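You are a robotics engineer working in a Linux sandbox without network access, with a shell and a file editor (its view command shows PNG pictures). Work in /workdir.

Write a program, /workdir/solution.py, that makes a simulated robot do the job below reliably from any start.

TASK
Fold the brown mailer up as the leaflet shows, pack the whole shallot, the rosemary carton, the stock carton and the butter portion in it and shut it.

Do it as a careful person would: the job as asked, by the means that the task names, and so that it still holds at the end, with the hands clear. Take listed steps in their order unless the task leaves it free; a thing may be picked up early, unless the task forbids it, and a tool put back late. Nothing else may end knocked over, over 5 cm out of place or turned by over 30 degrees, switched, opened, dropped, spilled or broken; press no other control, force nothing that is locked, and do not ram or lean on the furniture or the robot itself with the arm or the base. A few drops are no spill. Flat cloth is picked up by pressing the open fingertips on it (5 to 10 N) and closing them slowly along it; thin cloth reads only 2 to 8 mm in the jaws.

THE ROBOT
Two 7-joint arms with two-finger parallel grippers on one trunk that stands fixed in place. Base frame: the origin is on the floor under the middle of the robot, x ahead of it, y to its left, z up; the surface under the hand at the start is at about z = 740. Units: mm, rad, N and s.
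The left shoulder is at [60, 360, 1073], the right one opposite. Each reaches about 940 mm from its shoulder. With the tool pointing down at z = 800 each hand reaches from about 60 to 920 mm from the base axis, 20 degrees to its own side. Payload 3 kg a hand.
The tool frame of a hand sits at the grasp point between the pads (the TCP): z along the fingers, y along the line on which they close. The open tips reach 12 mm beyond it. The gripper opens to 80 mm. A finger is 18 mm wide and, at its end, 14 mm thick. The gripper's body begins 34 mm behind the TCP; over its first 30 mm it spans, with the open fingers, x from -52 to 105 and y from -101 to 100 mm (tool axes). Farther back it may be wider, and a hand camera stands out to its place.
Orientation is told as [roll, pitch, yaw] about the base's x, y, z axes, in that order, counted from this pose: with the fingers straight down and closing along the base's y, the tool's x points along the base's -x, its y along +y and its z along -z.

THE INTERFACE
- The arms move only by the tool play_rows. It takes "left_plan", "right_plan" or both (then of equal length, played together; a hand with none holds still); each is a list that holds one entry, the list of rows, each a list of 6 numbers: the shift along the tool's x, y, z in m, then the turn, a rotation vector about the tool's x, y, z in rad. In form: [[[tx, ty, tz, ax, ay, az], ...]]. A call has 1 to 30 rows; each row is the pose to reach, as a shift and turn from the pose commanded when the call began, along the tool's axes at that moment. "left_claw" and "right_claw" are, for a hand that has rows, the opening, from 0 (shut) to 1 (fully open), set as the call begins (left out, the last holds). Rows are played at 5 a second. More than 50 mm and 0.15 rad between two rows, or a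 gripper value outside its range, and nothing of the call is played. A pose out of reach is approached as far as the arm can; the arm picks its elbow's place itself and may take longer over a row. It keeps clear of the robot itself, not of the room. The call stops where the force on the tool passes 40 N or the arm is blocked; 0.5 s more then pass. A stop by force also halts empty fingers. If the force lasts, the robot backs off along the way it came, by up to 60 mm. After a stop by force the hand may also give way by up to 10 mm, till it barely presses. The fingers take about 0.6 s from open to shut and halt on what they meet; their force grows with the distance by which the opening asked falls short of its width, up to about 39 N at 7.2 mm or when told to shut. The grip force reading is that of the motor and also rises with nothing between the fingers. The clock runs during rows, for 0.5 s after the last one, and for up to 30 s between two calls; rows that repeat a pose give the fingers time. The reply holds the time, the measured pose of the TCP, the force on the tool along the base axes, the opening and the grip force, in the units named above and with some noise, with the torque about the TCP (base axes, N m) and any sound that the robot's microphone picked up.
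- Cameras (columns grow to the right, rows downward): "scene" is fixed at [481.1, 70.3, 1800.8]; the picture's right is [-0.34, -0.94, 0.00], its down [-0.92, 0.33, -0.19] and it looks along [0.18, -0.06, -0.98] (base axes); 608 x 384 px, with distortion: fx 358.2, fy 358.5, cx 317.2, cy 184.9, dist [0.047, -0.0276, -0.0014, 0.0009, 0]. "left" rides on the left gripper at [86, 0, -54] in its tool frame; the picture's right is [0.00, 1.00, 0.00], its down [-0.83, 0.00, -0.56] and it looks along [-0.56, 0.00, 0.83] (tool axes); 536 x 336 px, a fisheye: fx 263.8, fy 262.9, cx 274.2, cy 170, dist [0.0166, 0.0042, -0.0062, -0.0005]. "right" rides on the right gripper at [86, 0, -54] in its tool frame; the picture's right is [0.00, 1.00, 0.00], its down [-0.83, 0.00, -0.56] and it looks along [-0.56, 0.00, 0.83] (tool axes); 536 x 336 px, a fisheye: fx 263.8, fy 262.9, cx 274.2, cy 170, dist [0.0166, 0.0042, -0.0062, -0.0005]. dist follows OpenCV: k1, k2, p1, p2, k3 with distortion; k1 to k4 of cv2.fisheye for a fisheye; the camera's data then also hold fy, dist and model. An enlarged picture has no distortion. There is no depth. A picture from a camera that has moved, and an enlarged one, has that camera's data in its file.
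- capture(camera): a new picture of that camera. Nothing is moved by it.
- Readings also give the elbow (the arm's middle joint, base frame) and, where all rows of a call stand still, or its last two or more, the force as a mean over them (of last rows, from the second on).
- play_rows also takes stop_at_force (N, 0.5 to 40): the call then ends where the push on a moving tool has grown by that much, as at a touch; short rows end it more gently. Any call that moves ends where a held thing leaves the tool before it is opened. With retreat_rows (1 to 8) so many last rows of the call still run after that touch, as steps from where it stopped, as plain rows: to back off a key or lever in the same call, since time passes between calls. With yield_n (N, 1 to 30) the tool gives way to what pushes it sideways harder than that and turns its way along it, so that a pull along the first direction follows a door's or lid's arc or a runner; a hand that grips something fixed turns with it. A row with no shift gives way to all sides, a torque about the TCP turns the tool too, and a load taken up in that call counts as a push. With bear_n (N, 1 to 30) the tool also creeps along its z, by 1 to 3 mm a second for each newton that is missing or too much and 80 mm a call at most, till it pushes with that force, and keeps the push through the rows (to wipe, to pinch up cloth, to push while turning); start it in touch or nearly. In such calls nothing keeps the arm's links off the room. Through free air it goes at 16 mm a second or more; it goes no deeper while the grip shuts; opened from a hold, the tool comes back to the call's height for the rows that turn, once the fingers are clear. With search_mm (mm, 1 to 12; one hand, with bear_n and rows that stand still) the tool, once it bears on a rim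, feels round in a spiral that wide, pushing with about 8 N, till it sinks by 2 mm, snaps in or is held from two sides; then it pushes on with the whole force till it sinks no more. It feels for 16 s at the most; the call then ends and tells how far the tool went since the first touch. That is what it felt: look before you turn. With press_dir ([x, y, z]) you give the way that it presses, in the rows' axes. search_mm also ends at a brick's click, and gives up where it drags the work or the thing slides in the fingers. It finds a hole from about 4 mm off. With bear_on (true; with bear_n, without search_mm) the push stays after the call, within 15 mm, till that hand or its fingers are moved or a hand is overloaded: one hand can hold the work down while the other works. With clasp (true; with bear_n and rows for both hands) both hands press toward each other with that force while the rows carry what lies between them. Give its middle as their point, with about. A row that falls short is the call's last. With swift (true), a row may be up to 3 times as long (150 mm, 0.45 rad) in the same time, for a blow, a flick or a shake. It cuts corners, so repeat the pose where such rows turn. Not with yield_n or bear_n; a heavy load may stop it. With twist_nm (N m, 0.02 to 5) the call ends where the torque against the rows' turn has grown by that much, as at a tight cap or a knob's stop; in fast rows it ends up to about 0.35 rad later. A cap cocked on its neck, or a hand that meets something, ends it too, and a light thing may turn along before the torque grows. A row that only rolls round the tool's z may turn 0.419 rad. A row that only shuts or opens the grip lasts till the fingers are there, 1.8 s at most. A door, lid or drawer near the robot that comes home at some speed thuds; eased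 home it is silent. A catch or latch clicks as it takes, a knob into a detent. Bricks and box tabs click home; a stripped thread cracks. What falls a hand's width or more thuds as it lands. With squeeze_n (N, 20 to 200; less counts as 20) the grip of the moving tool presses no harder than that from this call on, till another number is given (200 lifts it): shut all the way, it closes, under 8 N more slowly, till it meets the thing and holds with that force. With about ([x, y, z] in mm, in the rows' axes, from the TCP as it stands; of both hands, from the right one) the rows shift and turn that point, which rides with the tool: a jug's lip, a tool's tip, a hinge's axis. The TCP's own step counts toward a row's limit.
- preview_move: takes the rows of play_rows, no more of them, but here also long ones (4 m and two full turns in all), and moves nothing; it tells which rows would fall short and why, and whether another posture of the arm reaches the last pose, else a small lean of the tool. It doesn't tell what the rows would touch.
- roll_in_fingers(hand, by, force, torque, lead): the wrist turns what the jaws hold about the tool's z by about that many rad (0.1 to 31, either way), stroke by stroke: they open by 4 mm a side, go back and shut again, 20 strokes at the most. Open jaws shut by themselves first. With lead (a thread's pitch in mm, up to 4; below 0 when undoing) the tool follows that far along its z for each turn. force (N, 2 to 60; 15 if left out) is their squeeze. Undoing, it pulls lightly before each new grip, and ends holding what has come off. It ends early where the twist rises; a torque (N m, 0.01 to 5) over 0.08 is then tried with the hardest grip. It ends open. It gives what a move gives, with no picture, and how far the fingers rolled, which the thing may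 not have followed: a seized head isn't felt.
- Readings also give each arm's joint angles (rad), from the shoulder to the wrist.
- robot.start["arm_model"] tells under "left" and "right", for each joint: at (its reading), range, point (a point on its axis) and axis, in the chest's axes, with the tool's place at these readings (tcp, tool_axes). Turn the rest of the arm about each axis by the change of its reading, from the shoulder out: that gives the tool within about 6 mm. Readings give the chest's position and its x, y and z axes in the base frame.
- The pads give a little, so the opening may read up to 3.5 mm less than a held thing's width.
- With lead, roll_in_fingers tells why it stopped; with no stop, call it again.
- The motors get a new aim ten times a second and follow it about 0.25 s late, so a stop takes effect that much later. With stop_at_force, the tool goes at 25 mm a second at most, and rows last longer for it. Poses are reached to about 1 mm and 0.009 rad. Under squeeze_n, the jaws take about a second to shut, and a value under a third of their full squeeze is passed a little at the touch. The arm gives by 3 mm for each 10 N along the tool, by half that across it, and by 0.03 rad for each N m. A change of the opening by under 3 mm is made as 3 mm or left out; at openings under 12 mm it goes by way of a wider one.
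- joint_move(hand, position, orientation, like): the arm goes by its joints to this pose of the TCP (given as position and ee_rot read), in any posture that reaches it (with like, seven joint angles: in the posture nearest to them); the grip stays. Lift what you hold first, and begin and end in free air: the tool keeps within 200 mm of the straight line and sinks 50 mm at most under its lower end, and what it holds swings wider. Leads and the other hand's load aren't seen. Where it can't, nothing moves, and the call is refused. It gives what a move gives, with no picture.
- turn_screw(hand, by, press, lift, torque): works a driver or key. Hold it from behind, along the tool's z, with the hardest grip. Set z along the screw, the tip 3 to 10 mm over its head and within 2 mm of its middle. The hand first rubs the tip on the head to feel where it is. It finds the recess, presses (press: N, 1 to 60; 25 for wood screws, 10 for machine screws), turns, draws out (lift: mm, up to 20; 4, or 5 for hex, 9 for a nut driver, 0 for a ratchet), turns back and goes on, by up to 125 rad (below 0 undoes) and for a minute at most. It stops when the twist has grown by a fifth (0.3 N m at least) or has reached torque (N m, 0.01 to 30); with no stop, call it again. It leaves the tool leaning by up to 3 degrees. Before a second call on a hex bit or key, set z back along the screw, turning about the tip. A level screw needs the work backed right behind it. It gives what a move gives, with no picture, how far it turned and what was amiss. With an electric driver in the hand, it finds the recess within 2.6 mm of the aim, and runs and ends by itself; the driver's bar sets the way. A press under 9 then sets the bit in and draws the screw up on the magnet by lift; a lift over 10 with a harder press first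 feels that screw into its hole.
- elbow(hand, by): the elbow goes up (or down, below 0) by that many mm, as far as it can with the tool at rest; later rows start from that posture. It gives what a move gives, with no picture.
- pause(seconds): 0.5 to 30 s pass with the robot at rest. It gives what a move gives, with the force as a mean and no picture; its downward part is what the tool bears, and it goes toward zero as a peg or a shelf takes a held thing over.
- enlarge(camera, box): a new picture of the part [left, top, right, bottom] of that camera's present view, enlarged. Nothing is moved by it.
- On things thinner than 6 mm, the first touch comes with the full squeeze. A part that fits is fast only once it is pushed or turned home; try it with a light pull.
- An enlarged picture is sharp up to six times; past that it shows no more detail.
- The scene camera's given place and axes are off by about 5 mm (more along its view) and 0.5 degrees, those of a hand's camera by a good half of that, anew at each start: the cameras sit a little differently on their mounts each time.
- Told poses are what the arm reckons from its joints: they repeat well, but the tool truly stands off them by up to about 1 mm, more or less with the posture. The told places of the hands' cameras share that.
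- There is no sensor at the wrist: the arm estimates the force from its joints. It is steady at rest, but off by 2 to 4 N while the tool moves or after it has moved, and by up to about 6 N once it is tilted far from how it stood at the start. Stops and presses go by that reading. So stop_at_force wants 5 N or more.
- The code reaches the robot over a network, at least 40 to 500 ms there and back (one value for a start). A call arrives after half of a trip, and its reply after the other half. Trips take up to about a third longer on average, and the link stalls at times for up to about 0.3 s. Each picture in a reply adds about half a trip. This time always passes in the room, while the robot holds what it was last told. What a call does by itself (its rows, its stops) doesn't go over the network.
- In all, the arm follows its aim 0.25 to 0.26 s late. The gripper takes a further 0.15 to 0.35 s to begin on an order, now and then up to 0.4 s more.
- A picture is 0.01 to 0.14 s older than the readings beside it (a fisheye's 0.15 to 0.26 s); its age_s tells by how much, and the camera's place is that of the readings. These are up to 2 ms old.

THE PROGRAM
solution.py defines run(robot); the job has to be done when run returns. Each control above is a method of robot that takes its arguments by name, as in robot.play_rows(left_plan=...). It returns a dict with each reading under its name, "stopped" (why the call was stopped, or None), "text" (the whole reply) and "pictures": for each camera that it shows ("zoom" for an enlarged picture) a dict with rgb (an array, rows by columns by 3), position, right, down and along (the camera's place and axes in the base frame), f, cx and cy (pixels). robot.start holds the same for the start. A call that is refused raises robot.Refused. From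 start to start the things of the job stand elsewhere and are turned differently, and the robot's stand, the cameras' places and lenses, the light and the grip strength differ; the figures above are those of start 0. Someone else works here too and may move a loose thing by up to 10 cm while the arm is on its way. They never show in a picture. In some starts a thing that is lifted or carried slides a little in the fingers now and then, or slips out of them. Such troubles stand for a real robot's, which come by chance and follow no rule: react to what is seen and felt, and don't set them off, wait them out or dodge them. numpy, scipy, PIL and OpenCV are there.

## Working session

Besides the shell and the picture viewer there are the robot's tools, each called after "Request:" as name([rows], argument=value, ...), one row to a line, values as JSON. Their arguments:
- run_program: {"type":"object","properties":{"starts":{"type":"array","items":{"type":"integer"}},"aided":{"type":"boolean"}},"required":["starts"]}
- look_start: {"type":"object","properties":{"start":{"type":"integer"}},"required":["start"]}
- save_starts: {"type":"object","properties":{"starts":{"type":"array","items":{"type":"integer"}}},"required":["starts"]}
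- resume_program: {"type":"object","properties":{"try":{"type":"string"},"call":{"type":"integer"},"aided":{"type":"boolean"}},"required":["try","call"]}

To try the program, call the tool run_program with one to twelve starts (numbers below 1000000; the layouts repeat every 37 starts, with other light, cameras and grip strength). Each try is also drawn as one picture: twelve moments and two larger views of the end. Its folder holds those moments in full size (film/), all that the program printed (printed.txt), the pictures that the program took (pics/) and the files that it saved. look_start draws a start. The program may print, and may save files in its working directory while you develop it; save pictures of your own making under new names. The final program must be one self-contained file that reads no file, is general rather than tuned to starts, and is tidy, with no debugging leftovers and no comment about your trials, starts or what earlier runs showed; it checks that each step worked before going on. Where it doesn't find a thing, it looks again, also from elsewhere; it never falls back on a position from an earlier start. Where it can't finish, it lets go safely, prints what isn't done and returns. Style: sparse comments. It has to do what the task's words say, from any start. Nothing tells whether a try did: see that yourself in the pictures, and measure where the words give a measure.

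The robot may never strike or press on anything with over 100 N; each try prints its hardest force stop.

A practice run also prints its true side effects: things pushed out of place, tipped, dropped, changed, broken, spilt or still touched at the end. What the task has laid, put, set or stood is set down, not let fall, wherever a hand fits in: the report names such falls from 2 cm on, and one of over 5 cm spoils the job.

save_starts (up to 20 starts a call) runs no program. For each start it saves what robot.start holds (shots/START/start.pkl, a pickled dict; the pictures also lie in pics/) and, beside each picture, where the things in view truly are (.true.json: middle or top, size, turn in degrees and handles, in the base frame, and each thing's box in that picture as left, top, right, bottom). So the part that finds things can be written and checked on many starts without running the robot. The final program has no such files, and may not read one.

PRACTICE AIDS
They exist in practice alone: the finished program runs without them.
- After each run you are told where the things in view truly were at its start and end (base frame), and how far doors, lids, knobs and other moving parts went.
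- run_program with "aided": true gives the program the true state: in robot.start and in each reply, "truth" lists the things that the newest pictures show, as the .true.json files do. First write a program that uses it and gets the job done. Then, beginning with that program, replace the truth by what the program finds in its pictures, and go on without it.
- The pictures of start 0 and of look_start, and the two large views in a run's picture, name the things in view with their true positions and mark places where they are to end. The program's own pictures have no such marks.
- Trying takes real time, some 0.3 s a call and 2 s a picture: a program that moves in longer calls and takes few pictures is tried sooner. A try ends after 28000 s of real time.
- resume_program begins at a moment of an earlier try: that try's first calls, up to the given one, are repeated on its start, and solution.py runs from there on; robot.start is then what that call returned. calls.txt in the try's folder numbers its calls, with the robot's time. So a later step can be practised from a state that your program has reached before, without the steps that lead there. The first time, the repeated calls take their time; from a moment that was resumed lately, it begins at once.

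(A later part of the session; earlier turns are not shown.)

Request:
run_program(starts=[150,121,122,123,124,125,126,127,128,129,130,131])

```text
start 150: the program ran to its end; ended at 976 s after 529 calls; force stops 0; side effects: none; picture: runs/105_start150/film.png
truly, at the start (base frame, mm): brown mailer middle [454.0, -10.0, 742.0], turned -111.0 degrees; whole shallot middle [430.0, 252.0, 755.0], turned -5.0 degrees; brown mailer inside top [458.0, -12.0, 743.0], turned -111.0 degrees; rosemary carton middle [629.0, 366.0, 751.0], turned 141.0 degrees; stock carton middle [574.0, -332.0, 751.0], turned -78.0 degrees; butter portion middle [371.0, -479.0, 751.0], turned 121.0 degrees; brown mailer right back ear middle [497.0, -173.0, 742.0], turned to -0.0 degrees (shut 90.0, open 0.0); brown mailer right lid wing middle [598.0, -196.0, 742.0], turned to 0.0 degrees (shut 90.0, open 0.0); brown mailer right wall top middle [391.0, -173.0, 742.0], turned to -0.0 degrees (shut 90.0, open 0.0); brown mailer right inner wall middle [378.0, -205.0, 742.0], turned to -0.0 degrees (shut 90.0, open 0.0); brown mailer right outer wall middle [404.0, -141.0, 742.0], turned to 0.0 degrees (shut 90.0, open 0.0); brown mailer left inner wall middle [531.0, 184.0, 742.0], turned to -0.0 degrees (shut 90.0, open 0.0); brown mailer back wall middle [548.0, -47.0, 742.0], turned to 0.0 degrees (shut 90.0, open 0.0); brown mailer left wall top middle [518.0, 152.0, 742.0], turned to -0.0 degrees (shut 90.0, open 0.0); brown mailer lid middle [640.0, -83.0, 742.0], turned to -0.0 degrees (shut 90.0, open 0.0); brown mailer left back ear middle [596.0, 80.0, 742.0], turned to -0.0 degrees (shut 90.0, open 0.0)
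truly, at the end (base frame, mm): brown mailer middle [492.0, -1.0, 741.0], turned -92.0 degrees; whole shallot middle [462.0, -3.0, 758.0], turned 37.0 degrees; brown mailer inside top [496.0, -1.0, 743.0], turned -92.0 degrees; rosemary carton middle [501.0, 46.0, 754.0], turned 178.0 degrees; brown mailer right wall top middle [488.0, -106.0, 805.0], turned to 80.3 degrees (shut 90.0, open 0.0); brown mailer left wall top middle [497.0, 104.0, 805.0], turned to 82.2 degrees (shut 90.0, open 0.0); brown mailer right outer wall middle [488.0, -110.0, 773.0], turned to 89.6 degrees (shut 90.0, open 0.0); brown mailer left outer wall middle [497.0, 107.0, 773.0], turned to 89.6 degrees (shut 90.0, open 0.0); brown mailer left front ear middle [459.0, 105.0, 772.0], turned to 89.6 degrees (shut 90.0, open 0.0); brown mailer right lid wing middle [487.0, -97.0, 780.0], turned to 93.0 degrees (shut 90.0, open 0.0); brown mailer right inner wall middle [488.0, -102.0, 775.0], turned to 99.0 degrees (shut 90.0, open 0.0); brown mailer right front ear middle [450.0, -105.0, 772.0], turned to 89.6 degrees (shut 90.0, open 0.0); brown mailer left inner wall middle [497.0, 100.0, 774.0], turned to 97.1 degrees (shut 90.0, open 0.0); brown mailer left lid wing middle [495.0, 94.0, 780.0], turned to 94.7 degrees (shut 90.0, open 0.0); brown mailer right back ear middle [525.0, -108.0, 771.0], turned to 89.6 degrees (shut 90.0, open 0.0); brown mailer left back ear middle [534.0, 102.0, 771.0], turned to 89.6 degrees (shut 90.0, open 0.0)
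truly, parts that move: brown mailer right back ear turns from 90 (shut) to 0 (open) degrees: -0 at the start, -0 to 138.9 on the way, 89.6 at the end; brown mailer right lid wing turns from 90 (shut) to 0 (open) degrees: 0 at the start, -0.3 to 157.1 on the way, 93 at the end; brown mailer right wall top turns from 90 (shut) to 0 (open) degrees: -0 at the start, -0.1 to 98.5 on the way, 80.3 at the end; brown mailer right inner wall turns from 90 (shut) to 0 (open) degrees: -0 at the start, -0 to 116.3 on the way, 99 at the end; brown mailer right outer wall turns from 90 (shut) to 0 (open) degrees: 0 at the start, 0 to 90.4 on the way, 89.6 at the end; brown mailer left inner wall turns from 90 (shut) to 0 (open) degrees: -0 at the start, -0 to 112.7 on the way, 97.1 at the end; brown mailer back wall turns from 90 (shut) to 0 (open) degrees: 0 at the start, 0 to 136.2 on the way, 91.1 at the end; brown mailer left wall top turns from 90 (shut) to 0 (open) degrees: -0 at the start, -0 to 98.6 on the way, 82.2 at the end
The mailer is folded, packed and shut.

start 121: the program ran to its end; ended at 1028 s after 370 calls; force stops 0; side effects: none; picture: runs/105_start121/film.png
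truly, at the start (base frame, mm): brown mailer middle [422.0, -12.0, 741.0], turned -109.0 degrees; whole shallot middle [384.0, 301.0, 755.0], turned -53.0 degrees; brown mailer inside top [426.0, -13.0, 743.0], turned -109.0 degrees; rosemary carton middle [517.0, 424.0, 751.0], turned 78.0 degrees; stock carton middle [314.0, -338.0, 751.0], turned -80.0 degrees; butter portion middle [544.0, -191.0, 754.0], turned -155.0 degrees; brown mailer left inner wall middle [489.0, 186.0, 741.0], turned to 0.0 degrees (shut 90.0, open 0.0); brown mailer left wall top middle [478.0, 154.0, 741.0], turned to 0.0 degrees (shut 90.0, open 0.0); brown mailer left outer wall middle [467.0, 121.0, 741.0], turned to 0.0 degrees (shut 90.0, open 0.0); brown mailer right lid wing middle [575.0, -191.0, 741.0], turned to -0.0 degrees (shut 90.0, open 0.0); brown mailer right back ear middle [473.0, -173.0, 742.0], turned to 0.0 degrees (shut 90.0, open 0.0); brown mailer left front ear middle [372.0, 148.0, 741.0], turned to -0.0 degrees (shut 90.0, open 0.0); brown mailer left back ear middle [560.0, 85.0, 741.0], turned to 0.0 degrees (shut 90.0, open 0.0); brown mailer right wall top middle [367.0, -178.0, 742.0], turned to -0.0 degrees (shut 90.0, open 0.0); brown mailer right inner wall middle [356.0, -210.0, 742.0], turned to 0.0 degrees (shut 90.0, open 0.0); brown mailer right outer wall middle [378.0, -145.0, 742.0], turned to 0.0 degrees (shut 90.0, open 0.0)
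truly, at the end (base frame, mm): brown mailer middle [483.0, -126.0, 742.0], turned -1.0 degrees; whole shallot middle [429.0, 420.0, 755.0], turned -7.0 degrees; brown mailer inside top [483.0, -122.0, 743.0], turned -1.0 degrees; rosemary carton middle [510.0, 469.0, 751.0], turned 81.0 degrees; stock carton middle [389.0, -362.0, 751.0], turned 0.0 degrees; butter portion middle [499.0, -376.0, 751.0], turned 180.0 degrees; brown mailer tuck flap middle [489.0, 135.0, 861.0], turned to 0.2 degrees (shut 90.0, open 0.0); brown mailer front wall middle [482.0, -203.0, 772.0], turned to 75.0 degrees (shut 90.0, open 0.0); brown mailer left front ear middle [346.0, -199.0, 771.0], turned to 0.0 degrees (shut 90.0, open 0.0); purple basil seedling middle [500.0, -520.0, 791.0], turned -90.0 degrees; brown mailer right front ear middle [618.0, -206.0, 771.0], turned to 0.0 degrees (shut 90.0, open 0.0); brown mailer lid middle [488.0, 54.0, 811.0], turned to -0.5 degrees (shut 90.0, open 0.0); golden thyme seedling middle [310.0, -520.0, 791.0], turned -90.0 degrees; brown mailer left lid wing middle [367.0, 58.0, 812.0], turned to 0.2 degrees (shut 90.0, open 0.0); brown mailer left outer wall middle [343.0, -122.0, 742.0], turned to 0.2 degrees (shut 90.0, open 0.0); brown mailer right lid wing middle [608.0, 53.0, 812.0], turned to 0.1 degrees (shut 90.0, open 0.0)
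truly, parts that move: brown mailer left inner wall turns from 90 (shut) to 0 (open) degrees: 0 at the start, -0.1 to 0 on the way, -0.1 at the end; brown mailer left wall top turns from 90 (shut) to 0 (open) degrees: 0 at the start, -0.1 to 0 on the way, -0.1 at the end; brown mailer left outer wall turns from 90 (shut) to 0 (open) degrees: 0 at the start, -4.8 to 0.3 on the way, 0.2 at the end; brown mailer right lid wing turns from 90 (shut) to 0 (open) degrees: -0 at the start, -0 to 0.2 on the way, 0.1 at the end; brown mailer right back ear turns from 90 (shut) to 0 (open) degrees: 0 at the start, 0 to 0.1 on the way, 0.1 at the end; brown mailer left front ear turns from 90 (shut) to 0 (open) degrees: -0 at the start, -0 to -0 on the way, 0 at the end; brown mailer left back ear turns from 90 (shut) to 0 (open) degrees: 0 at the start, 0 to 0.1 on the way, 0.1 at the end; brown mailer right wall top turns from 90 (shut) to 0 (open) degrees: -0 at the start, -0.1 to -0 on the way, -0.1 at the end
Trouble: the crease back stands at 32 degrees
Trouble: the crease back stands at 32 degrees
Trouble: the crease back stands at 32 degrees
Trouble: the crease back stands at 32 degrees
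Trouble: the crease back stands at 32 degrees
Trouble: the crease back stands at 32 degrees
Trouble: the crease back stands at 32 degrees
Trouble: the crease back stands at 32 degrees
Trouble: the crease back stands at 32 degrees
Not done: raise the back wall; fold in a front ear; fold in a back ear; fold in a front ear; fold in a back ear; roll and lock a side wall; roll and lock a side wall; pack the butter; pack the rosemary; pack the stock; pack the shallot; crease the tuck flap; fold in the lid wings; shut the lid

start 122: the program ran to its end; ended at 999 s after 534 calls; force stops 0; side effects: none; picture: runs/105_start122/film.png
truly, at the start (base frame, mm): brown mailer middle [527.0, 34.0, 742.0], turned -111.0 degrees; whole shallot middle [382.0, 250.0, 755.0], turned 100.0 degrees; brown mailer inside top [531.0, 32.0, 743.0], turned -111.0 degrees; rosemary carton middle [494.0, 359.0, 751.0], turned 120.0 degrees; stock carton middle [578.0, -329.0, 751.0], turned 87.0 degrees; butter portion middle [369.0, -269.0, 751.0], turned 55.0 degrees; brown mailer left front ear middle [484.0, 196.0, 742.0], turned to -0.0 degrees (shut 90.0, open 0.0); brown mailer left outer wall middle [578.0, 164.0, 742.0], turned to 0.0 degrees (shut 90.0, open 0.0); brown mailer left wall top middle [591.0, 196.0, 742.0], turned to -0.0 degrees (shut 90.0, open 0.0); brown mailer front wall middle [434.0, 70.0, 742.0], turned to -0.0 degrees (shut 90.0, open 0.0); brown mailer left inner wall middle [603.0, 228.0, 742.0], turned to -0.0 degrees (shut 90.0, open 0.0); brown mailer left back ear middle [669.0, 124.0, 742.0], turned to -0.0 degrees (shut 90.0, open 0.0); brown mailer right back ear middle [570.0, -129.0, 742.0], turned to -0.0 degrees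 (shut 90.0, open 0.0); brown mailer right inner wall middle [451.0, -161.0, 742.0], turned to -0.0 degrees (shut 90.0, open 0.0); brown mailer right wall top middle [464.0, -129.0, 742.0], turned to -0.0 degrees (shut 90.0, open 0.0); brown mailer right lid wing middle [671.0, -152.0, 742.0], turned to 0.0 degrees (shut 90.0, open 0.0)
truly, at the end (base frame, mm): brown mailer middle [486.0, 1.0, 741.0], turned -91.0 degrees; whole shallot middle [452.0, -7.0, 758.0], turned -147.0 degrees; brown mailer inside top [490.0, 1.0, 743.0], turned -91.0 degrees; rosemary carton middle [494.0, 46.0, 754.0], turned 179.0 degrees; stock carton middle [476.0, -52.0, 754.0], turned 0.0 degrees; brown mailer left wall top middle [487.0, 106.0, 804.0], turned to 92.1 degrees (shut 90.0, open 0.0); brown mailer right wall top middle [485.0, -104.0, 805.0], turned to 80.1 degrees (shut 90.0, open 0.0); decaf pod middle [482.0, 520.0, 762.0], turned 60.0 degrees; brown mailer left outer wall middle [487.0, 109.0, 773.0], turned to 89.6 degrees (shut 90.0, open 0.0); brown mailer right outer wall middle [485.0, -108.0, 773.0], turned to 89.6 degrees (shut 90.0, open 0.0); brown mailer left front ear middle [449.0, 106.0, 772.0], turned to 89.6 degrees (shut 90.0, open 0.0); brown mailer left lid wing middle [486.0, 96.0, 780.0], turned to 94.5 degrees (shut 90.0, open 0.0); brown mailer left inner wall middle [487.0, 102.0, 773.0], turned to 87.3 degrees (shut 90.0, open 0.0); brown mailer right lid wing middle [484.0, -95.0, 780.0], turned to 92.8 degrees (shut 90.0, open 0.0); brown mailer right inner wall middle [485.0, -100.0, 775.0], turned to 99.1 degrees (shut 90.0, open 0.0); brown mailer right front ear middle [447.0, -104.0, 772.0], turned to 89.6 degrees (shut 90.0, open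 0.0)
truly, parts that move: brown mailer left front ear turns from 90 (shut) to 0 (open) degrees: -0 at the start, -0 to 142.3 on the way, 89.6 at the end; brown mailer left outer wall turns from 90 (shut) to 0 (open) degrees: 0 at the start, -1.4 to 93.7 on the way, 89.6 at the end; brown mailer left wall top turns from 90 (shut) to 0 (open) degrees: -0 at the start, -0 to 98.4 on the way, 92.1 at the end; brown mailer front wall turns from 90 (shut) to 0 (open) degrees: -0 at the start, -0 to 127 on the way, 89.2 at the end; brown mailer left inner wall turns from 90 (shut) to 0 (open) degrees: -0 at the start, -0 to 113 on the way, 87.3 at the end; brown mailer left back ear turns from 90 (shut) to 0 (open) degrees: -0 at the start, -0.5 to 141.8 on the way, 89.6 at the end; brown mailer right back ear turns from 90 (shut) to 0 (open) degrees: -0 at the start, -0 to 140.7 on the way, 89.6 at the end; brown mailer right inner wall turns from 90 (shut) to 0 (open) degrees: -0 at the start, -0.2 to 116.7 on the way, 99.1 at the end
Trouble: stopped in row 11 (right hand): the held thing left the tool; the commanded pose is now the measured one
The mailer is folded, packed and shut.

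start 123: the program ran to its end; ended at 1101 s after 531 calls; force stops 0; side effects: none; picture: runs/105_start123/film.png
truly, at the start (base frame, mm): brown mailer middle [558.0, -131.0, 742.0], turned -14.0 degrees; whole shallot middle [336.0, 290.0, 755.0], turned -1.0 degrees; brown mailer inside top [559.0, -127.0, 743.0], turned -14.0 degrees; rosemary carton middle [585.0, 293.0, 751.0], turned -128.0 degrees; stock carton middle [433.0, -339.0, 751.0], turned -97.0 degrees; butter portion middle [563.0, -352.0, 751.0], turned 178.0 degrees; brown mailer left lid wing middle [491.0, 94.0, 742.0], turned to 0.0 degrees (shut 90.0, open 0.0); brown mailer tuck flap middle [631.0, 155.0, 742.0], turned to 0.0 degrees (shut 90.0, open 0.0); brown mailer lid middle [608.0, 62.0, 742.0], turned to -0.0 degrees (shut 90.0, open 0.0); brown mailer left back ear middle [451.0, -1.0, 742.0], turned to -0.0 degrees (shut 90.0, open 0.0); brown mailer right front ear middle [666.0, -261.0, 742.0], turned to -0.0 degrees (shut 90.0, open 0.0); brown mailer front wall middle [534.0, -228.0, 742.0], turned to -0.0 degrees (shut 90.0, open 0.0); brown mailer back wall middle [583.0, -34.0, 742.0], turned to 0.0 degrees (shut 90.0, open 0.0); brown mailer right outer wall middle [694.0, -166.0, 742.0], turned to 0.0 degrees (shut 90.0, open 0.0); brown mailer right lid wing middle [725.0, 34.0, 742.0], turned to 0.0 degrees (shut 90.0, open 0.0); brown mailer right wall top middle [728.0, -174.0, 742.0], turned to -0.0 degrees (shut 90.0, open 0.0)
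truly, at the end (base frame, mm): brown mailer middle [493.0, 8.0, 741.0], turned -90.0 degrees; brown mailer inside top [497.0, 8.0, 743.0], turned -90.0 degrees; rosemary carton middle [500.0, 56.0, 754.0], turned -180.0 degrees; stock carton middle [484.0, -45.0, 754.0], turned -179.0 degrees; butter portion middle [522.0, -5.0, 754.0], turned 180.0 degrees; decaf pod middle [432.0, 470.0, 762.0], turned 60.0 degrees; brown mailer left wall top middle [493.0, 113.0, 805.0], turned to 84.8 degrees (shut 90.0, open 0.0); brown mailer right wall top middle [493.0, -97.0, 805.0], turned to 79.6 degrees (shut 90.0, open 0.0); dark roast pod middle [350.0, 470.0, 762.0], turned -40.0 degrees; brown mailer left outer wall middle [493.0, 116.0, 773.0], turned to 89.6 degrees (shut 90.0, open 0.0); brown mailer left front ear middle [455.0, 113.0, 772.0], turned to 89.6 degrees (shut 90.0, open 0.0); brown mailer left lid wing middle [492.0, 103.0, 780.0], turned to 93.9 degrees (shut 90.0, open 0.0); brown mailer left inner wall middle [493.0, 109.0, 774.0], turned to 94.6 degrees (shut 90.0, open 0.0); brown mailer left back ear middle [530.0, 113.0, 771.0], turned to 89.6 degrees (shut 90.0, open 0.0); brown mailer right outer wall middle [493.0, -101.0, 773.0], turned to 89.7 degrees (shut 90.0, open 0.0); brown mailer right front ear middle [454.0, -97.0, 772.0], turned to 89.6 degrees (shut 90.0, open 0.0)
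truly, parts that move: brown mailer left lid wing turns from 90 (shut) to 0 (open) degrees: 0 at the start, 0 to 158.6 on the way, 93.9 at the end; brown mailer tuck flap turns from 90 (shut) to 0 (open) degrees: 0 at the start, -0.1 to 110.2 on the way, 90.1 at the end; brown mailer lid turns from 90 (shut) to 0 (open) degrees: -0 at the start, -0.9 to 89.6 on the way, 89.6 at the end; brown mailer left back ear turns from 90 (shut) to 0 (open) degrees: -0 at the start, -0 to 137.7 on the way, 89.6 at the end; brown mailer right front ear turns from 90 (shut) to 0 (open) degrees: -0 at the start, -0 to 140.1 on the way, 89.6 at the end; brown mailer front wall turns from 90 (shut) to 0 (open) degrees: -0 at the start, -0 to 125.8 on the way, 89.2 at the end; brown mailer back wall turns from 90 (shut) to 0 (open) degrees: 0 at the start, 0 to 136.5 on the way, 91.2 at the end; brown mailer right outer wall turns from 90 (shut) to 0 (open) degrees: 0 at the start, 0 to 90.4 on the way, 89.7 at the end
Trouble: the hand met something beside the rosemary
The mailer is folded, packed and shut.

start 124: the program ran to its end; ended at 1115 s after 524 calls; force stops 0; side effects: none; picture: runs/105_start124/film.png
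truly, at the start (base frame, mm): brown mailer middle [535.0, -75.0, 742.0], turned -6.0 degrees; whole shallot middle [411.0, 268.0, 755.0], turned -104.0 degrees; brown mailer inside top [535.0, -71.0, 743.0], turned -6.0 degrees; rosemary carton middle [661.0, 370.0, 751.0], turned 109.0 degrees; stock carton middle [399.0, -344.0, 751.0], turned 152.0 degrees; butter portion middle [673.0, -362.0, 751.0], turned 8.0 degrees; brown mailer front wall middle [525.0, -175.0, 742.0], turned to -0.0 degrees (shut 90.0, open 0.0); brown mailer right lid wing middle [676.0, 113.0, 742.0], turned to -0.0 degrees (shut 90.0, open 0.0); brown mailer right front ear middle [660.0, -188.0, 742.0], turned to -0.0 degrees (shut 90.0, open 0.0); brown mailer tuck flap middle [565.0, 218.0, 742.0], turned to 0.0 degrees (shut 90.0, open 0.0); brown mailer lid middle [555.0, 123.0, 742.0], turned to -0.0 degrees (shut 90.0, open 0.0); brown mailer right back ear middle [680.0, 10.0, 742.0], turned to -0.0 degrees (shut 90.0, open 0.0); brown mailer right outer wall middle [674.0, -89.0, 742.0], turned to -0.0 degrees (shut 90.0, open 0.0); brown mailer back wall middle [545.0, 25.0, 742.0], turned to -0.0 degrees (shut 90.0, open 0.0); brown mailer right wall top middle [709.0, -93.0, 742.0], turned to -0.0 degrees (shut 90.0, open 0.0); brown mailer left front ear middle [390.0, -160.0, 742.0], turned to -0.0 degrees (shut 90.0, open 0.0)
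truly, at the end (base frame, mm): brown mailer middle [491.0, -2.0, 741.0], turned -90.0 degrees; whole shallot middle [458.0, -10.0, 758.0], turned -145.0 degrees; brown mailer inside top [495.0, -2.0, 743.0], turned -90.0 degrees; rosemary carton middle [497.0, 44.0, 754.0], turned -179.0 degrees; brown mailer right wall top middle [492.0, -107.0, 805.0], turned to 81.0 degrees (shut 90.0, open 0.0); brown mailer left wall top middle [490.0, 103.0, 805.0], turned to 88.0 degrees (shut 90.0, open 0.0); brown mailer right outer wall middle [492.0, -110.0, 773.0], turned to 89.6 degrees (shut 90.0, open 0.0); brown mailer left outer wall middle [490.0, 107.0, 773.0], turned to 89.6 degrees (shut 90.0, open 0.0); brown mailer right front ear middle [453.0, -107.0, 772.0], turned to 89.6 degrees (shut 90.0, open 0.0); brown mailer right lid wing middle [490.0, -97.0, 780.0], turned to 94.0 degrees (shut 90.0, open 0.0); brown mailer right inner wall middle [492.0, -103.0, 775.0], turned to 98.3 degrees (shut 90.0, open 0.0); brown mailer left lid wing middle [489.0, 94.0, 780.0], turned to 93.4 degrees (shut 90.0, open 0.0); brown mailer left inner wall middle [490.0, 100.0, 774.0], turned to 91.3 degrees (shut 90.0, open 0.0); dark roast pod middle [400.0, 520.0, 762.0], turned -40.0 degrees; brown mailer right back ear middle [529.0, -107.0, 771.0], turned to 89.6 degrees (shut 90.0, open 0.0); rosemary seedling middle [505.0, -570.0, 791.0], turned -90.0 degrees
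truly, parts that move: brown mailer front wall turns from 90 (shut) to 0 (open) degrees: -0 at the start, -0 to 126.7 on the way, 89.3 at the end; brown mailer right lid wing turns from 90 (shut) to 0 (open) degrees: -0 at the start, -0 to 158.4 on the way, 94 at the end; brown mailer right front ear turns from 90 (shut) to 0 (open) degrees: -0 at the start, -0 to 140.4 on the way, 89.6 at the end; brown mailer tuck flap turns from 90 (shut) to 0 (open) degrees: 0 at the start, -0.1 to 110.4 on the way, 89.9 at the end; brown mailer lid turns from 90 (shut) to 0 (open) degrees: -0 at the start, -1 to 89.7 on the way, 89.7 at the end; brown mailer right back ear turns from 90 (shut) to 0 (open) degrees: -0 at the start, -0 to 141.2 on the way, 89.6 at the end; brown mailer right outer wall turns from 90 (shut) to 0 (open) degrees: -0 at the start, -0 to 90.4 on the way, 89.6 at the end; brown mailer back wall turns from 90 (shut) to 0 (open) degrees: -0 at the start, -0 to 136.7 on the way, 91 at the end
Trouble: stopped in row 6 (left hand): the held thing left the tool; the commanded pose is now the measured one
The mailer is folded, packed and shut.

start 125: the program ran to its end; ended at 1044 s after 554 calls; force stops 1, the hardest at 40 N; side effects: none; picture: runs/105_start125/film.png
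truly, at the start (base frame, mm): brown mailer middle [524.0, 26.0, 742.0], turned -34.0 degrees; whole shallot middle [514.0, 466.0, 755.0], turned 119.0 degrees; brown mailer inside top [526.0, 30.0, 743.0], turned -34.0 degrees; rosemary carton middle [400.0, 329.0, 751.0], turned 86.0 degrees; stock carton middle [542.0, -243.0, 751.0], turned 177.0 degrees; butter portion middle [343.0, -152.0, 751.0], turned 111.0 degrees; brown mailer left lid wing middle [538.0, 261.0, 742.0], turned to 0.0 degrees (shut 90.0, open 0.0); brown mailer left back ear middle [468.0, 185.0, 742.0], turned to -0.0 degrees (shut 90.0, open 0.0); brown mailer right front ear middle [580.0, -133.0, 742.0], turned to -0.0 degrees (shut 90.0, open 0.0); brown mailer right wall top middle [668.0, -73.0, 742.0], turned to -0.0 degrees (shut 90.0, open 0.0); brown mailer left inner wall middle [351.0, 145.0, 742.0], turned to -0.0 degrees (shut 90.0, open 0.0); brown mailer right outer wall middle [639.0, -53.0, 742.0], turned to 0.0 degrees (shut 90.0, open 0.0); brown mailer right inner wall middle [696.0, -92.0, 742.0], turned to -0.0 degrees (shut 90.0, open 0.0); brown mailer left wall top middle [380.0, 125.0, 742.0], turned to -0.0 degrees (shut 90.0, open 0.0); brown mailer left outer wall middle [408.0, 106.0, 742.0], turned to 0.0 degrees (shut 90.0, open 0.0); brown mailer lid middle [637.0, 191.0, 742.0], turned to -0.0 degrees (shut 90.0, open 0.0)
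truly, at the end (base frame, mm): brown mailer middle [499.0, -4.0, 741.0], turned -92.0 degrees; brown mailer inside top [503.0, -5.0, 743.0], turned -92.0 degrees; rosemary carton middle [507.0, 43.0, 754.0], turned -3.0 degrees; stock carton middle [488.0, -58.0, 754.0], turned 177.0 degrees; brown mailer right wall top middle [495.0, -110.0, 805.0], turned to 80.4 degrees (shut 90.0, open 0.0); rosemary seedling middle [455.0, -520.0, 791.0], turned -90.0 degrees; brown mailer left wall top middle [502.0, 101.0, 805.0], turned to 88.9 degrees (shut 90.0, open 0.0); purple basil seedling middle [550.0, -520.0, 791.0], turned -90.0 degrees; brown mailer right outer wall middle [495.0, -113.0, 773.0], turned to 89.6 degrees (shut 90.0, open 0.0); golden thyme seedling middle [360.0, -520.0, 791.0], turned -90.0 degrees; brown mailer right front ear middle [457.0, -108.0, 772.0], turned to 89.6 degrees (shut 90.0, open 0.0); brown mailer right lid wing middle [494.0, -100.0, 780.0], turned to 92.6 degrees (shut 90.0, open 0.0); brown mailer right inner wall middle [495.0, -106.0, 775.0], turned to 98.8 degrees (shut 90.0, open 0.0); brown mailer left outer wall middle [503.0, 104.0, 773.0], turned to 89.6 degrees (shut 90.0, open 0.0); brown mailer left front ear middle [464.0, 102.0, 772.0], turned to 89.6 degrees (shut 90.0, open 0.0); brown mailer right back ear middle [532.0, -111.0, 771.0], turned to 89.6 degrees (shut 90.0, open 0.0)
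truly, parts that move: brown mailer left lid wing turns from 90 (shut) to 0 (open) degrees: 0 at the start, -0.1 to 158.7 on the way, 94 at the end; brown mailer left back ear turns from 90 (shut) to 0 (open) degrees: -0 at the start, -0 to 140.7 on the way, 89.6 at the end; brown mailer right front ear turns from 90 (shut) to 0 (open) degrees: -0 at the start, -0 to 140.2 on the way, 89.6 at the end; brown mailer right wall top turns from 90 (shut) to 0 (open) degrees: -0 at the start, -0.2 to 98.4 on the way, 80.4 at the end; brown mailer left inner wall turns from 90 (shut) to 0 (open) degrees: -0 at the start, -0 to 111 on the way, 90.5 at the end; brown mailer right outer wall turns from 90 (shut) to 0 (open) degrees: 0 at the start, 0 to 90.4 on the way, 89.6 at the end; brown mailer right inner wall turns from 90 (shut) to 0 (open) degrees: -0 at the start, -0.1 to 114.7 on the way, 98.8 at the end; brown mailer left wall top turns from 90 (shut) to 0 (open) degrees: -0 at the start, -0 to 98.1 on the way, 88.9 at the end
Trouble: the shallot does not stay put
The mailer is folded, packed and shut.

start 126: the program ran to its end; ended at 969 s after 520 calls; force stops 0; side effects: none; picture: runs/105_start126/film.png
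truly, at the start (base frame, mm): brown mailer middle [464.0, -95.0, 741.0], turned -69.0 degrees; whole shallot middle [567.0, 117.0, 755.0], turned -127.0 degrees; brown mailer inside top [467.0, -94.0, 743.0], turned -69.0 degrees; rosemary carton middle [612.0, 239.0, 751.0], turned 83.0 degrees; stock carton middle [393.0, -488.0, 751.0], turned -103.0 degrees; butter portion middle [626.0, -385.0, 751.0], turned -23.0 degrees; brown mailer left back ear middle [506.0, 68.0, 741.0], turned to 0.0 degrees (shut 90.0, open 0.0); brown mailer left lid wing middle [607.0, 90.0, 741.0], turned to 0.0 degrees (shut 90.0, open 0.0); brown mailer back wall middle [557.0, -59.0, 741.0], turned to -0.0 degrees (shut 90.0, open 0.0); brown mailer left outer wall middle [413.0, 35.0, 741.0], turned to 0.0 degrees (shut 90.0, open 0.0); brown mailer left wall top middle [400.0, 67.0, 741.0], turned to 0.0 degrees (shut 90.0, open 0.0); brown mailer lid middle [649.0, -23.0, 741.0], turned to -0.0 degrees (shut 90.0, open 0.0); brown mailer left inner wall middle [387.0, 99.0, 741.0], turned to 0.0 degrees (shut 90.0, open 0.0); brown mailer tuck flap middle [738.0, 12.0, 741.0], turned to -0.0 degrees (shut 90.0, open 0.0); brown mailer right front ear middle [421.0, -258.0, 741.0], turned to -0.0 degrees (shut 90.0, open 0.0); brown mailer left front ear middle [322.0, -5.0, 741.0], turned to -0.0 degrees (shut 90.0, open 0.0)
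truly, at the end (base frame, mm): brown mailer middle [488.0, -26.0, 741.0], turned -89.0 degrees; whole shallot middle [453.0, -33.0, 758.0], turned -146.0 degrees; brown mailer inside top [492.0, -26.0, 743.0], turned -89.0 degrees; rosemary carton middle [494.0, 23.0, 754.0], turned 1.0 degrees; decaf pod middle [432.0, 420.0, 762.0], turned 60.0 degrees; brown mailer right wall top middle [489.0, -131.0, 805.0], turned to 85.4 degrees (shut 90.0, open 0.0); dark roast pod middle [350.0, 420.0, 762.0], turned -40.0 degrees; brown mailer right outer wall middle [489.0, -134.0, 773.0], turned to 89.6 degrees (shut 90.0, open 0.0); brown mailer right lid wing middle [488.0, -121.0, 780.0], turned to 93.6 degrees (shut 90.0, open 0.0); brown mailer right front ear middle [451.0, -131.0, 772.0], turned to 89.6 degrees (shut 90.0, open 0.0); brown mailer right inner wall middle [489.0, -127.0, 774.0], turned to 94.0 degrees (shut 90.0, open 0.0); dark roast pod middle [432.0, 500.0, 762.0], turned 10.0 degrees; brown mailer right back ear middle [526.0, -130.0, 771.0], turned to 89.6 degrees (shut 90.0, open 0.0); brown mailer left wall top middle [487.0, 80.0, 805.0], turned to 80.3 degrees (shut 90.0, open 0.0); decaf pod middle [350.0, 500.0, 762.0], turned -90.0 degrees; brown mailer left outer wall middle [487.0, 83.0, 773.0], turned to 89.6 degrees (shut 90.0, open 0.0)
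truly, parts that move: brown mailer left back ear turns from 90 (shut) to 0 (open) degrees: 0 at the start, 0 to 140.3 on the way, 89.6 at the end; brown mailer left lid wing turns from 90 (shut) to 0 (open) degrees: 0 at the start, -0.2 to 157.3 on the way, 93 at the end; brown mailer back wall turns from 90 (shut) to 0 (open) degrees: -0 at the start, -0 to 136.8 on the way, 91 at the end; brown mailer left outer wall turns from 90 (shut) to 0 (open) degrees: 0 at the start, 0 to 90.4 on the way, 89.6 at the end; brown mailer left wall top turns from 90 (shut) to 0 (open) degrees: 0 at the start, -0.2 to 98.6 on the way, 80.3 at the end; brown mailer lid turns from 90 (shut) to 0 (open) degrees: -0 at the start, -1.1 to 89.6 on the way, 89.6 at the end; brown mailer left inner wall turns from 90 (shut) to 0 (open) degrees: 0 at the start, -0.1 to 107.2 on the way, 98.9 at the end; brown mailer tuck flap turns from 90 (shut) to 0 (open) degrees: -0 at the start, -0.1 to 114.1 on the way, 90 at the end
The mailer is folded, packed and shut.

start 127: the program ran to its end; ended at 984 s after 500 calls; force stops 0; side effects: none; picture: runs/105_start127/film.png
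truly, at the start (base frame, mm): brown mailer middle [467.0, -16.0, 742.0], turned 22.0 degrees; whole shallot middle [398.0, 375.0, 755.0], turned 74.0 degrees; brown mailer inside top [465.0, -12.0, 743.0], turned 22.0 degrees; rosemary carton middle [566.0, 318.0, 751.0], turned 124.0 degrees; stock carton middle [572.0, -316.0, 751.0], turned 165.0 degrees; butter portion middle [415.0, -304.0, 751.0], turned 91.0 degrees; brown mailer front wall middle [504.0, -109.0, 742.0], turned to -0.0 degrees (shut 90.0, open 0.0); brown mailer left front ear middle [378.0, -159.0, 742.0], turned to -0.0 degrees (shut 90.0, open 0.0); brown mailer right lid wing middle [503.0, 216.0, 742.0], turned to 0.0 degrees (shut 90.0, open 0.0); brown mailer right back ear middle [555.0, 127.0, 742.0], turned to -0.0 degrees (shut 90.0, open 0.0); brown mailer right inner wall middle [660.0, 63.0, 742.0], turned to -0.0 degrees (shut 90.0, open 0.0); brown mailer right wall top middle [629.0, 50.0, 742.0], turned to -0.0 degrees (shut 90.0, open 0.0); purple basil seedling middle [550.0, -520.0, 791.0], turned -90.0 degrees; rosemary seedling middle [455.0, -520.0, 791.0], turned -90.0 degrees; brown mailer right front ear middle [630.0, -57.0, 742.0], turned to -0.0 degrees (shut 90.0, open 0.0); brown mailer right outer wall middle [596.0, 37.0, 742.0], turned to 0.0 degrees (shut 90.0, open 0.0)
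truly, at the end (base frame, mm): brown mailer middle [491.0, 2.0, 741.0], turned -90.0 degrees; brown mailer inside top [495.0, 2.0, 743.0], turned -90.0 degrees; rosemary carton middle [497.0, 48.0, 754.0], turned -179.0 degrees; brown mailer left wall top middle [491.0, 108.0, 805.0], turned to 87.1 degrees (shut 90.0, open 0.0); brown mailer right wall top middle [492.0, -103.0, 805.0], turned to 80.6 degrees (shut 90.0, open 0.0); rosemary seedling middle [455.0, -520.0, 791.0], turned -90.0 degrees; purple basil seedling middle [550.0, -520.0, 791.0], turned -90.0 degrees; brown mailer left outer wall middle [491.0, 111.0, 773.0], turned to 89.6 degrees (shut 90.0, open 0.0); golden thyme seedling middle [360.0, -520.0, 791.0], turned -90.0 degrees; brown mailer left front ear middle [453.0, 107.0, 772.0], turned to 89.6 degrees (shut 90.0, open 0.0); brown mailer right outer wall middle [492.0, -106.0, 773.0], turned to 89.6 degrees (shut 90.0, open 0.0); brown mailer left lid wing middle [490.0, 98.0, 780.0], turned to 94.5 degrees (shut 90.0, open 0.0); brown mailer left inner wall middle [491.0, 104.0, 774.0], turned to 92.3 degrees (shut 90.0, open 0.0); brown mailer right front ear middle [453.0, -103.0, 772.0], turned to 89.6 degrees (shut 90.0, open 0.0); brown mailer right inner wall middle [492.0, -99.0, 775.0], turned to 98.7 degrees (shut 90.0, open 0.0); brown mailer right lid wing middle [491.0, -93.0, 779.0], turned to 93.0 degrees (shut 90.0, open 0.0)
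truly, parts that move: brown mailer front wall turns from 90 (shut) to 0 (open) degrees: -0 at the start, -0 to 126.5 on the way, 89.2 at the end; brown mailer left front ear turns from 90 (shut) to 0 (open) degrees: -0 at the start, -0 to 140.9 on the way, 89.6 at the end; brown mailer right lid wing turns from 90 (shut) to 0 (open) degrees: 0 at the start, -0.1 to 159.7 on the way, 93 at the end; brown mailer right back ear turns from 90 (shut) to 0 (open) degrees: -0 at the start, -0 to 139.7 on the way, 89.6 at the end; brown mailer right inner wall turns from 90 (shut) to 0 (open) degrees: -0 at the start, -0.1 to 115.6 on the way, 98.7 at the end; brown mailer right wall top turns from 90 (shut) to 0 (open) degrees: -0 at the start, -0.1 to 98.5 on the way, 80.6 at the end; brown mailer right front ear turns from 90 (shut) to 0 (open) degrees: -0 at the start, -0 to 140.8 on the way, 89.6 at the end; brown mailer right outer wall turns from 90 (shut) to 0 (open) degrees: 0 at the start, 0 to 90.4 on the way, 89.6 at the end
The mailer is folded, packed and shut.

start 128: the program ran to its end; ended at 988 s after 500 calls; force stops 0; side effects: none; picture: runs/105_start128/film.png
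truly, at the start (base frame, mm): brown mailer middle [548.0, 68.0, 742.0], turned 161.0 degrees; whole shallot middle [399.0, 332.0, 755.0], turned 123.0 degrees; brown mailer inside top [547.0, 64.0, 743.0], turned 161.0 degrees; rosemary carton middle [529.0, 330.0, 751.0], turned -26.0 degrees; stock carton middle [359.0, -283.0, 751.0], turned -145.0 degrees; butter portion middle [482.0, -425.0, 751.0], turned 100.0 degrees; brown mailer left lid wing middle [595.0, -162.0, 742.0], turned to 0.0 degrees (shut 90.0, open 0.0); brown mailer tuck flap middle [450.0, -210.0, 742.0], turned to 0.0 degrees (shut 90.0, open 0.0); brown mailer left back ear middle [643.0, -71.0, 742.0], turned to -0.0 degrees (shut 90.0, open 0.0); brown mailer front wall middle [582.0, 162.0, 742.0], turned to -0.0 degrees (shut 90.0, open 0.0); brown mailer right front ear middle [453.0, 207.0, 742.0], turned to -0.0 degrees (shut 90.0, open 0.0); brown mailer lid middle [482.0, -120.0, 742.0], turned to -0.0 degrees (shut 90.0, open 0.0); brown mailer right outer wall middle [416.0, 114.0, 742.0], turned to 0.0 degrees (shut 90.0, open 0.0); brown mailer right wall top middle [383.0, 126.0, 742.0], turned to -0.0 degrees (shut 90.0, open 0.0); brown mailer right inner wall middle [351.0, 138.0, 742.0], turned to -0.0 degrees (shut 90.0, open 0.0); brown mailer back wall middle [515.0, -27.0, 742.0], turned to 0.0 degrees (shut 90.0, open 0.0)
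truly, at the end (base frame, mm): brown mailer middle [500.0, -5.0, 741.0], turned -93.0 degrees; whole shallot middle [463.0, -9.0, 758.0], turned -152.0 degrees; brown mailer inside top [504.0, -5.0, 743.0], turned -93.0 degrees; rosemary carton middle [509.0, 43.0, 754.0], turned -3.0 degrees; stock carton middle [487.0, -58.0, 754.0], turned 177.0 degrees; butter portion middle [528.0, -18.0, 754.0], turned -2.0 degrees; decaf pod middle [432.0, 470.0, 762.0], turned 60.0 degrees; brown mailer right wall top middle [495.0, -110.0, 805.0], turned to 83.6 degrees (shut 90.0, open 0.0); brown mailer left wall top middle [505.0, 100.0, 805.0], turned to 80.3 degrees (shut 90.0, open 0.0); dark roast pod middle [350.0, 470.0, 762.0], turned -40.0 degrees; brown mailer right outer wall middle [494.0, -113.0, 773.0], turned to 89.6 degrees (shut 90.0, open 0.0); brown mailer right front ear middle [457.0, -108.0, 772.0], turned to 89.6 degrees (shut 90.0, open 0.0); brown mailer right inner wall middle [495.0, -106.0, 774.0], turned to 95.7 degrees (shut 90.0, open 0.0); brown mailer right lid wing middle [494.0, -100.0, 780.0], turned to 94.4 degrees (shut 90.0, open 0.0); brown mailer right back ear middle [532.0, -112.0, 771.0], turned to 89.6 degrees (shut 90.0, open 0.0); brown mailer left outer wall middle [505.0, 103.0, 773.0], turned to 89.6 degrees (shut 90.0, open 0.0)
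truly, parts that move: brown mailer left lid wing turns from 90 (shut) to 0 (open) degrees: 0 at the start, -0.1 to 156.8 on the way, 93 at the end; brown mailer tuck flap turns from 90 (shut) to 0 (open) degrees: 0 at the start, -0.1 to 111.9 on the way, 89.5 at the end; brown mailer left back ear turns from 90 (shut) to 0 (open) degrees: -0 at the start, -0 to 140.6 on the way, 89.6 at the end; brown mailer front wall turns from 90 (shut) to 0 (open) degrees: -0 at the start, -0 to 126.1 on the way, 89.5 at the end; brown mailer right front ear turns from 90 (shut) to 0 (open) degrees: -0 at the start, -0 to 139 on the way, 89.6 at the end; brown mailer lid turns from 90 (shut) to 0 (open) degrees: -0 at the start, -1.5 to 90.1 on the way, 90.1 at the end; brown mailer right outer wall turns from 90 (shut) to 0 (open) degrees: 0 at the start, -1 to 93.8 on the way, 89.6 at the end; brown mailer right wall top turns from 90 (shut) to 0 (open) degrees: -0 at the start, -0 to 99 on the way, 83.6 at the end
The mailer is folded, packed and shut.

start 129: the program ran to its end; ended at 920 s after 367 calls; force stops 2, the hardest at 40 N; side effects: none; picture: runs/105_start129/film.png
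truly, at the start (base frame, mm): brown mailer middle [464.0, -53.0, 741.0], turned -81.0 degrees; whole shallot middle [444.0, 306.0, 755.0], turned 143.0 degrees; brown mailer inside top [468.0, -53.0, 743.0], turned -81.0 degrees; rosemary carton middle [630.0, 212.0, 751.0], turned 19.0 degrees; stock carton middle [461.0, -459.0, 751.0], turned 16.0 degrees; butter portion middle [557.0, -395.0, 751.0], turned 78.0 degrees; brown mailer right inner wall middle [499.0, -260.0, 741.0], turned to 0.0 degrees (shut 90.0, open 0.0); brown mailer right wall top middle [493.0, -226.0, 741.0], turned to 0.0 degrees (shut 90.0, open 0.0); brown mailer right outer wall middle [487.0, -192.0, 741.0], turned to 0.0 degrees (shut 90.0, open 0.0); brown mailer right front ear middle [389.0, -204.0, 741.0], turned to -0.0 degrees (shut 90.0, open 0.0); brown mailer right back ear middle [585.0, -171.0, 741.0], turned to 0.0 degrees (shut 90.0, open 0.0); brown mailer left back ear middle [540.0, 97.0, 741.0], turned to 0.0 degrees (shut 90.0, open 0.0); brown mailer left lid wing middle [643.0, 99.0, 741.0], turned to 0.0 degrees (shut 90.0, open 0.0); brown mailer left inner wall middle [430.0, 153.0, 741.0], turned to 0.0 degrees (shut 90.0, open 0.0); brown mailer left wall top middle [436.0, 119.0, 741.0], turned to 0.0 degrees (shut 90.0, open 0.0); brown mailer left outer wall middle [441.0, 85.0, 741.0], turned to 0.0 degrees (shut 90.0, open 0.0)
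truly, at the end (base frame, mm): brown mailer middle [475.0, 127.0, 742.0], turned 177.0 degrees; whole shallot middle [497.0, 363.0, 755.0], turned -177.0 degrees; brown mailer inside top [475.0, 123.0, 743.0], turned 177.0 degrees; rosemary carton middle [606.0, 376.0, 751.0], turned 0.0 degrees; stock carton middle [461.0, -459.0, 751.0], turned 16.0 degrees; butter portion middle [566.0, -441.0, 751.0], turned 94.0 degrees; brown mailer tuck flap middle [461.0, -135.0, 859.0], turned to 0.2 degrees (shut 90.0, open 0.0); brown mailer front wall middle [479.0, 204.0, 772.0], turned to 74.7 degrees (shut 90.0, open 0.0); decaf pod middle [432.0, 470.0, 762.0], turned 60.0 degrees; brown mailer right front ear middle [344.0, 211.0, 771.0], turned to 0.0 degrees (shut 90.0, open 0.0); brown mailer left front ear middle [615.0, 196.0, 771.0], turned to 0.0 degrees (shut 90.0, open 0.0); dark roast pod middle [350.0, 470.0, 762.0], turned -40.0 degrees; brown mailer lid middle [465.0, -53.0, 810.0], turned to -0.5 degrees (shut 90.0, open 0.0); dark roast pod middle [432.0, 550.0, 762.0], turned 10.0 degrees; brown mailer left lid wing middle [586.0, -62.0, 811.0], turned to 0.1 degrees (shut 90.0, open 0.0); brown mailer right outer wall middle [335.0, 134.0, 742.0], turned to 0.1 degrees (shut 90.0, open 0.0)
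truly, parts that move: brown mailer right inner wall turns from 90 (shut) to 0 (open) degrees: 0 at the start, -0.1 to 0 on the way, -0.1 at the end; brown mailer right wall top turns from 90 (shut) to 0 (open) degrees: 0 at the start, -0.1 to 0 on the way, -0.1 at the end; brown mailer right outer wall turns from 90 (shut) to 0 (open) degrees: 0 at the start, 0 to 0.5 on the way, 0.1 at the end; brown mailer right front ear turns from 90 (shut) to 0 (open) degrees: -0 at the start, -0 to -0 on the way, 0 at the end; brown mailer right back ear turns from 90 (shut) to 0 (open) degrees: 0 at the start, 0 to 0.1 on the way, 0.1 at the end; brown mailer left back ear turns from 90 (shut) to 0 (open) degrees: 0 at the start, 0 to 0.2 on the way, 0.2 at the end; brown mailer left lid wing turns from 90 (shut) to 0 (open) degrees: 0 at the start, 0 to 0.2 on the way, 0.1 at the end; brown mailer left inner wall turns from 90 (shut) to 0 (open) degrees: 0 at the start, 0 to 0 on the way, -0 at the end
Trouble: the crease back stands at 32 degrees
Trouble: the crease back stands at 32 degrees
Trouble: the crease back stands at 32 degrees
Trouble: the crease back stands at 32 degrees
Trouble: the crease back stands at 32 degrees
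Trouble: the crease back stands at 32 degrees
Trouble: the crease back stands at 32 degrees
Trouble: the crease back stands at 32 degrees
Trouble: the crease back stands at 32 degrees
Not done: raise the back wall; fold in a front ear; fold in a back ear; fold in a front ear; fold in a back ear; roll and lock a side wall; roll and lock a side wall; pack the butter; pack the rosemary; pack the stock; pack the shallot; crease the tuck flap; fold in the lid wings; shut the lid

start 130: the program ran to its end; ended at 938 s after 496 calls; force stops 0; side effects: none; picture: runs/105_start130/film.png
truly, at the start (base frame, mm): brown mailer middle [575.0, 198.0, 742.0], turned -167.0 degrees; whole shallot middle [345.0, 404.0, 755.0], turned -151.0 degrees; brown mailer inside top [576.0, 194.0, 743.0], turned -167.0 degrees; rosemary carton middle [467.0, 470.0, 751.0], turned 147.0 degrees; stock carton middle [454.0, -338.0, 751.0], turned -153.0 degrees; butter portion middle [374.0, -219.0, 751.0], turned 4.0 degrees; brown mailer tuck flap middle [639.0, -90.0, 742.0], turned to 0.0 degrees (shut 90.0, open 0.0); brown mailer lid middle [618.0, 3.0, 742.0], turned to -0.0 degrees (shut 90.0, open 0.0); brown mailer right lid wing middle [501.0, -25.0, 742.0], turned to 0.0 degrees (shut 90.0, open 0.0); brown mailer front wall middle [553.0, 296.0, 742.0], turned to -0.0 degrees (shut 90.0, open 0.0); brown mailer right front ear middle [420.0, 265.0, 742.0], turned to -0.0 degrees (shut 90.0, open 0.0); brown mailer left lid wing middle [736.0, 28.0, 742.0], turned to 0.0 degrees (shut 90.0, open 0.0); brown mailer back wall middle [597.0, 100.0, 742.0], turned to 0.0 degrees (shut 90.0, open 0.0); decaf pod middle [432.0, 620.0, 762.0], turned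 60.0 degrees; brown mailer right back ear middle [464.0, 71.0, 742.0], turned to -0.0 degrees (shut 90.0, open 0.0); dark roast pod middle [350.0, 620.0, 762.0], turned -40.0 degrees
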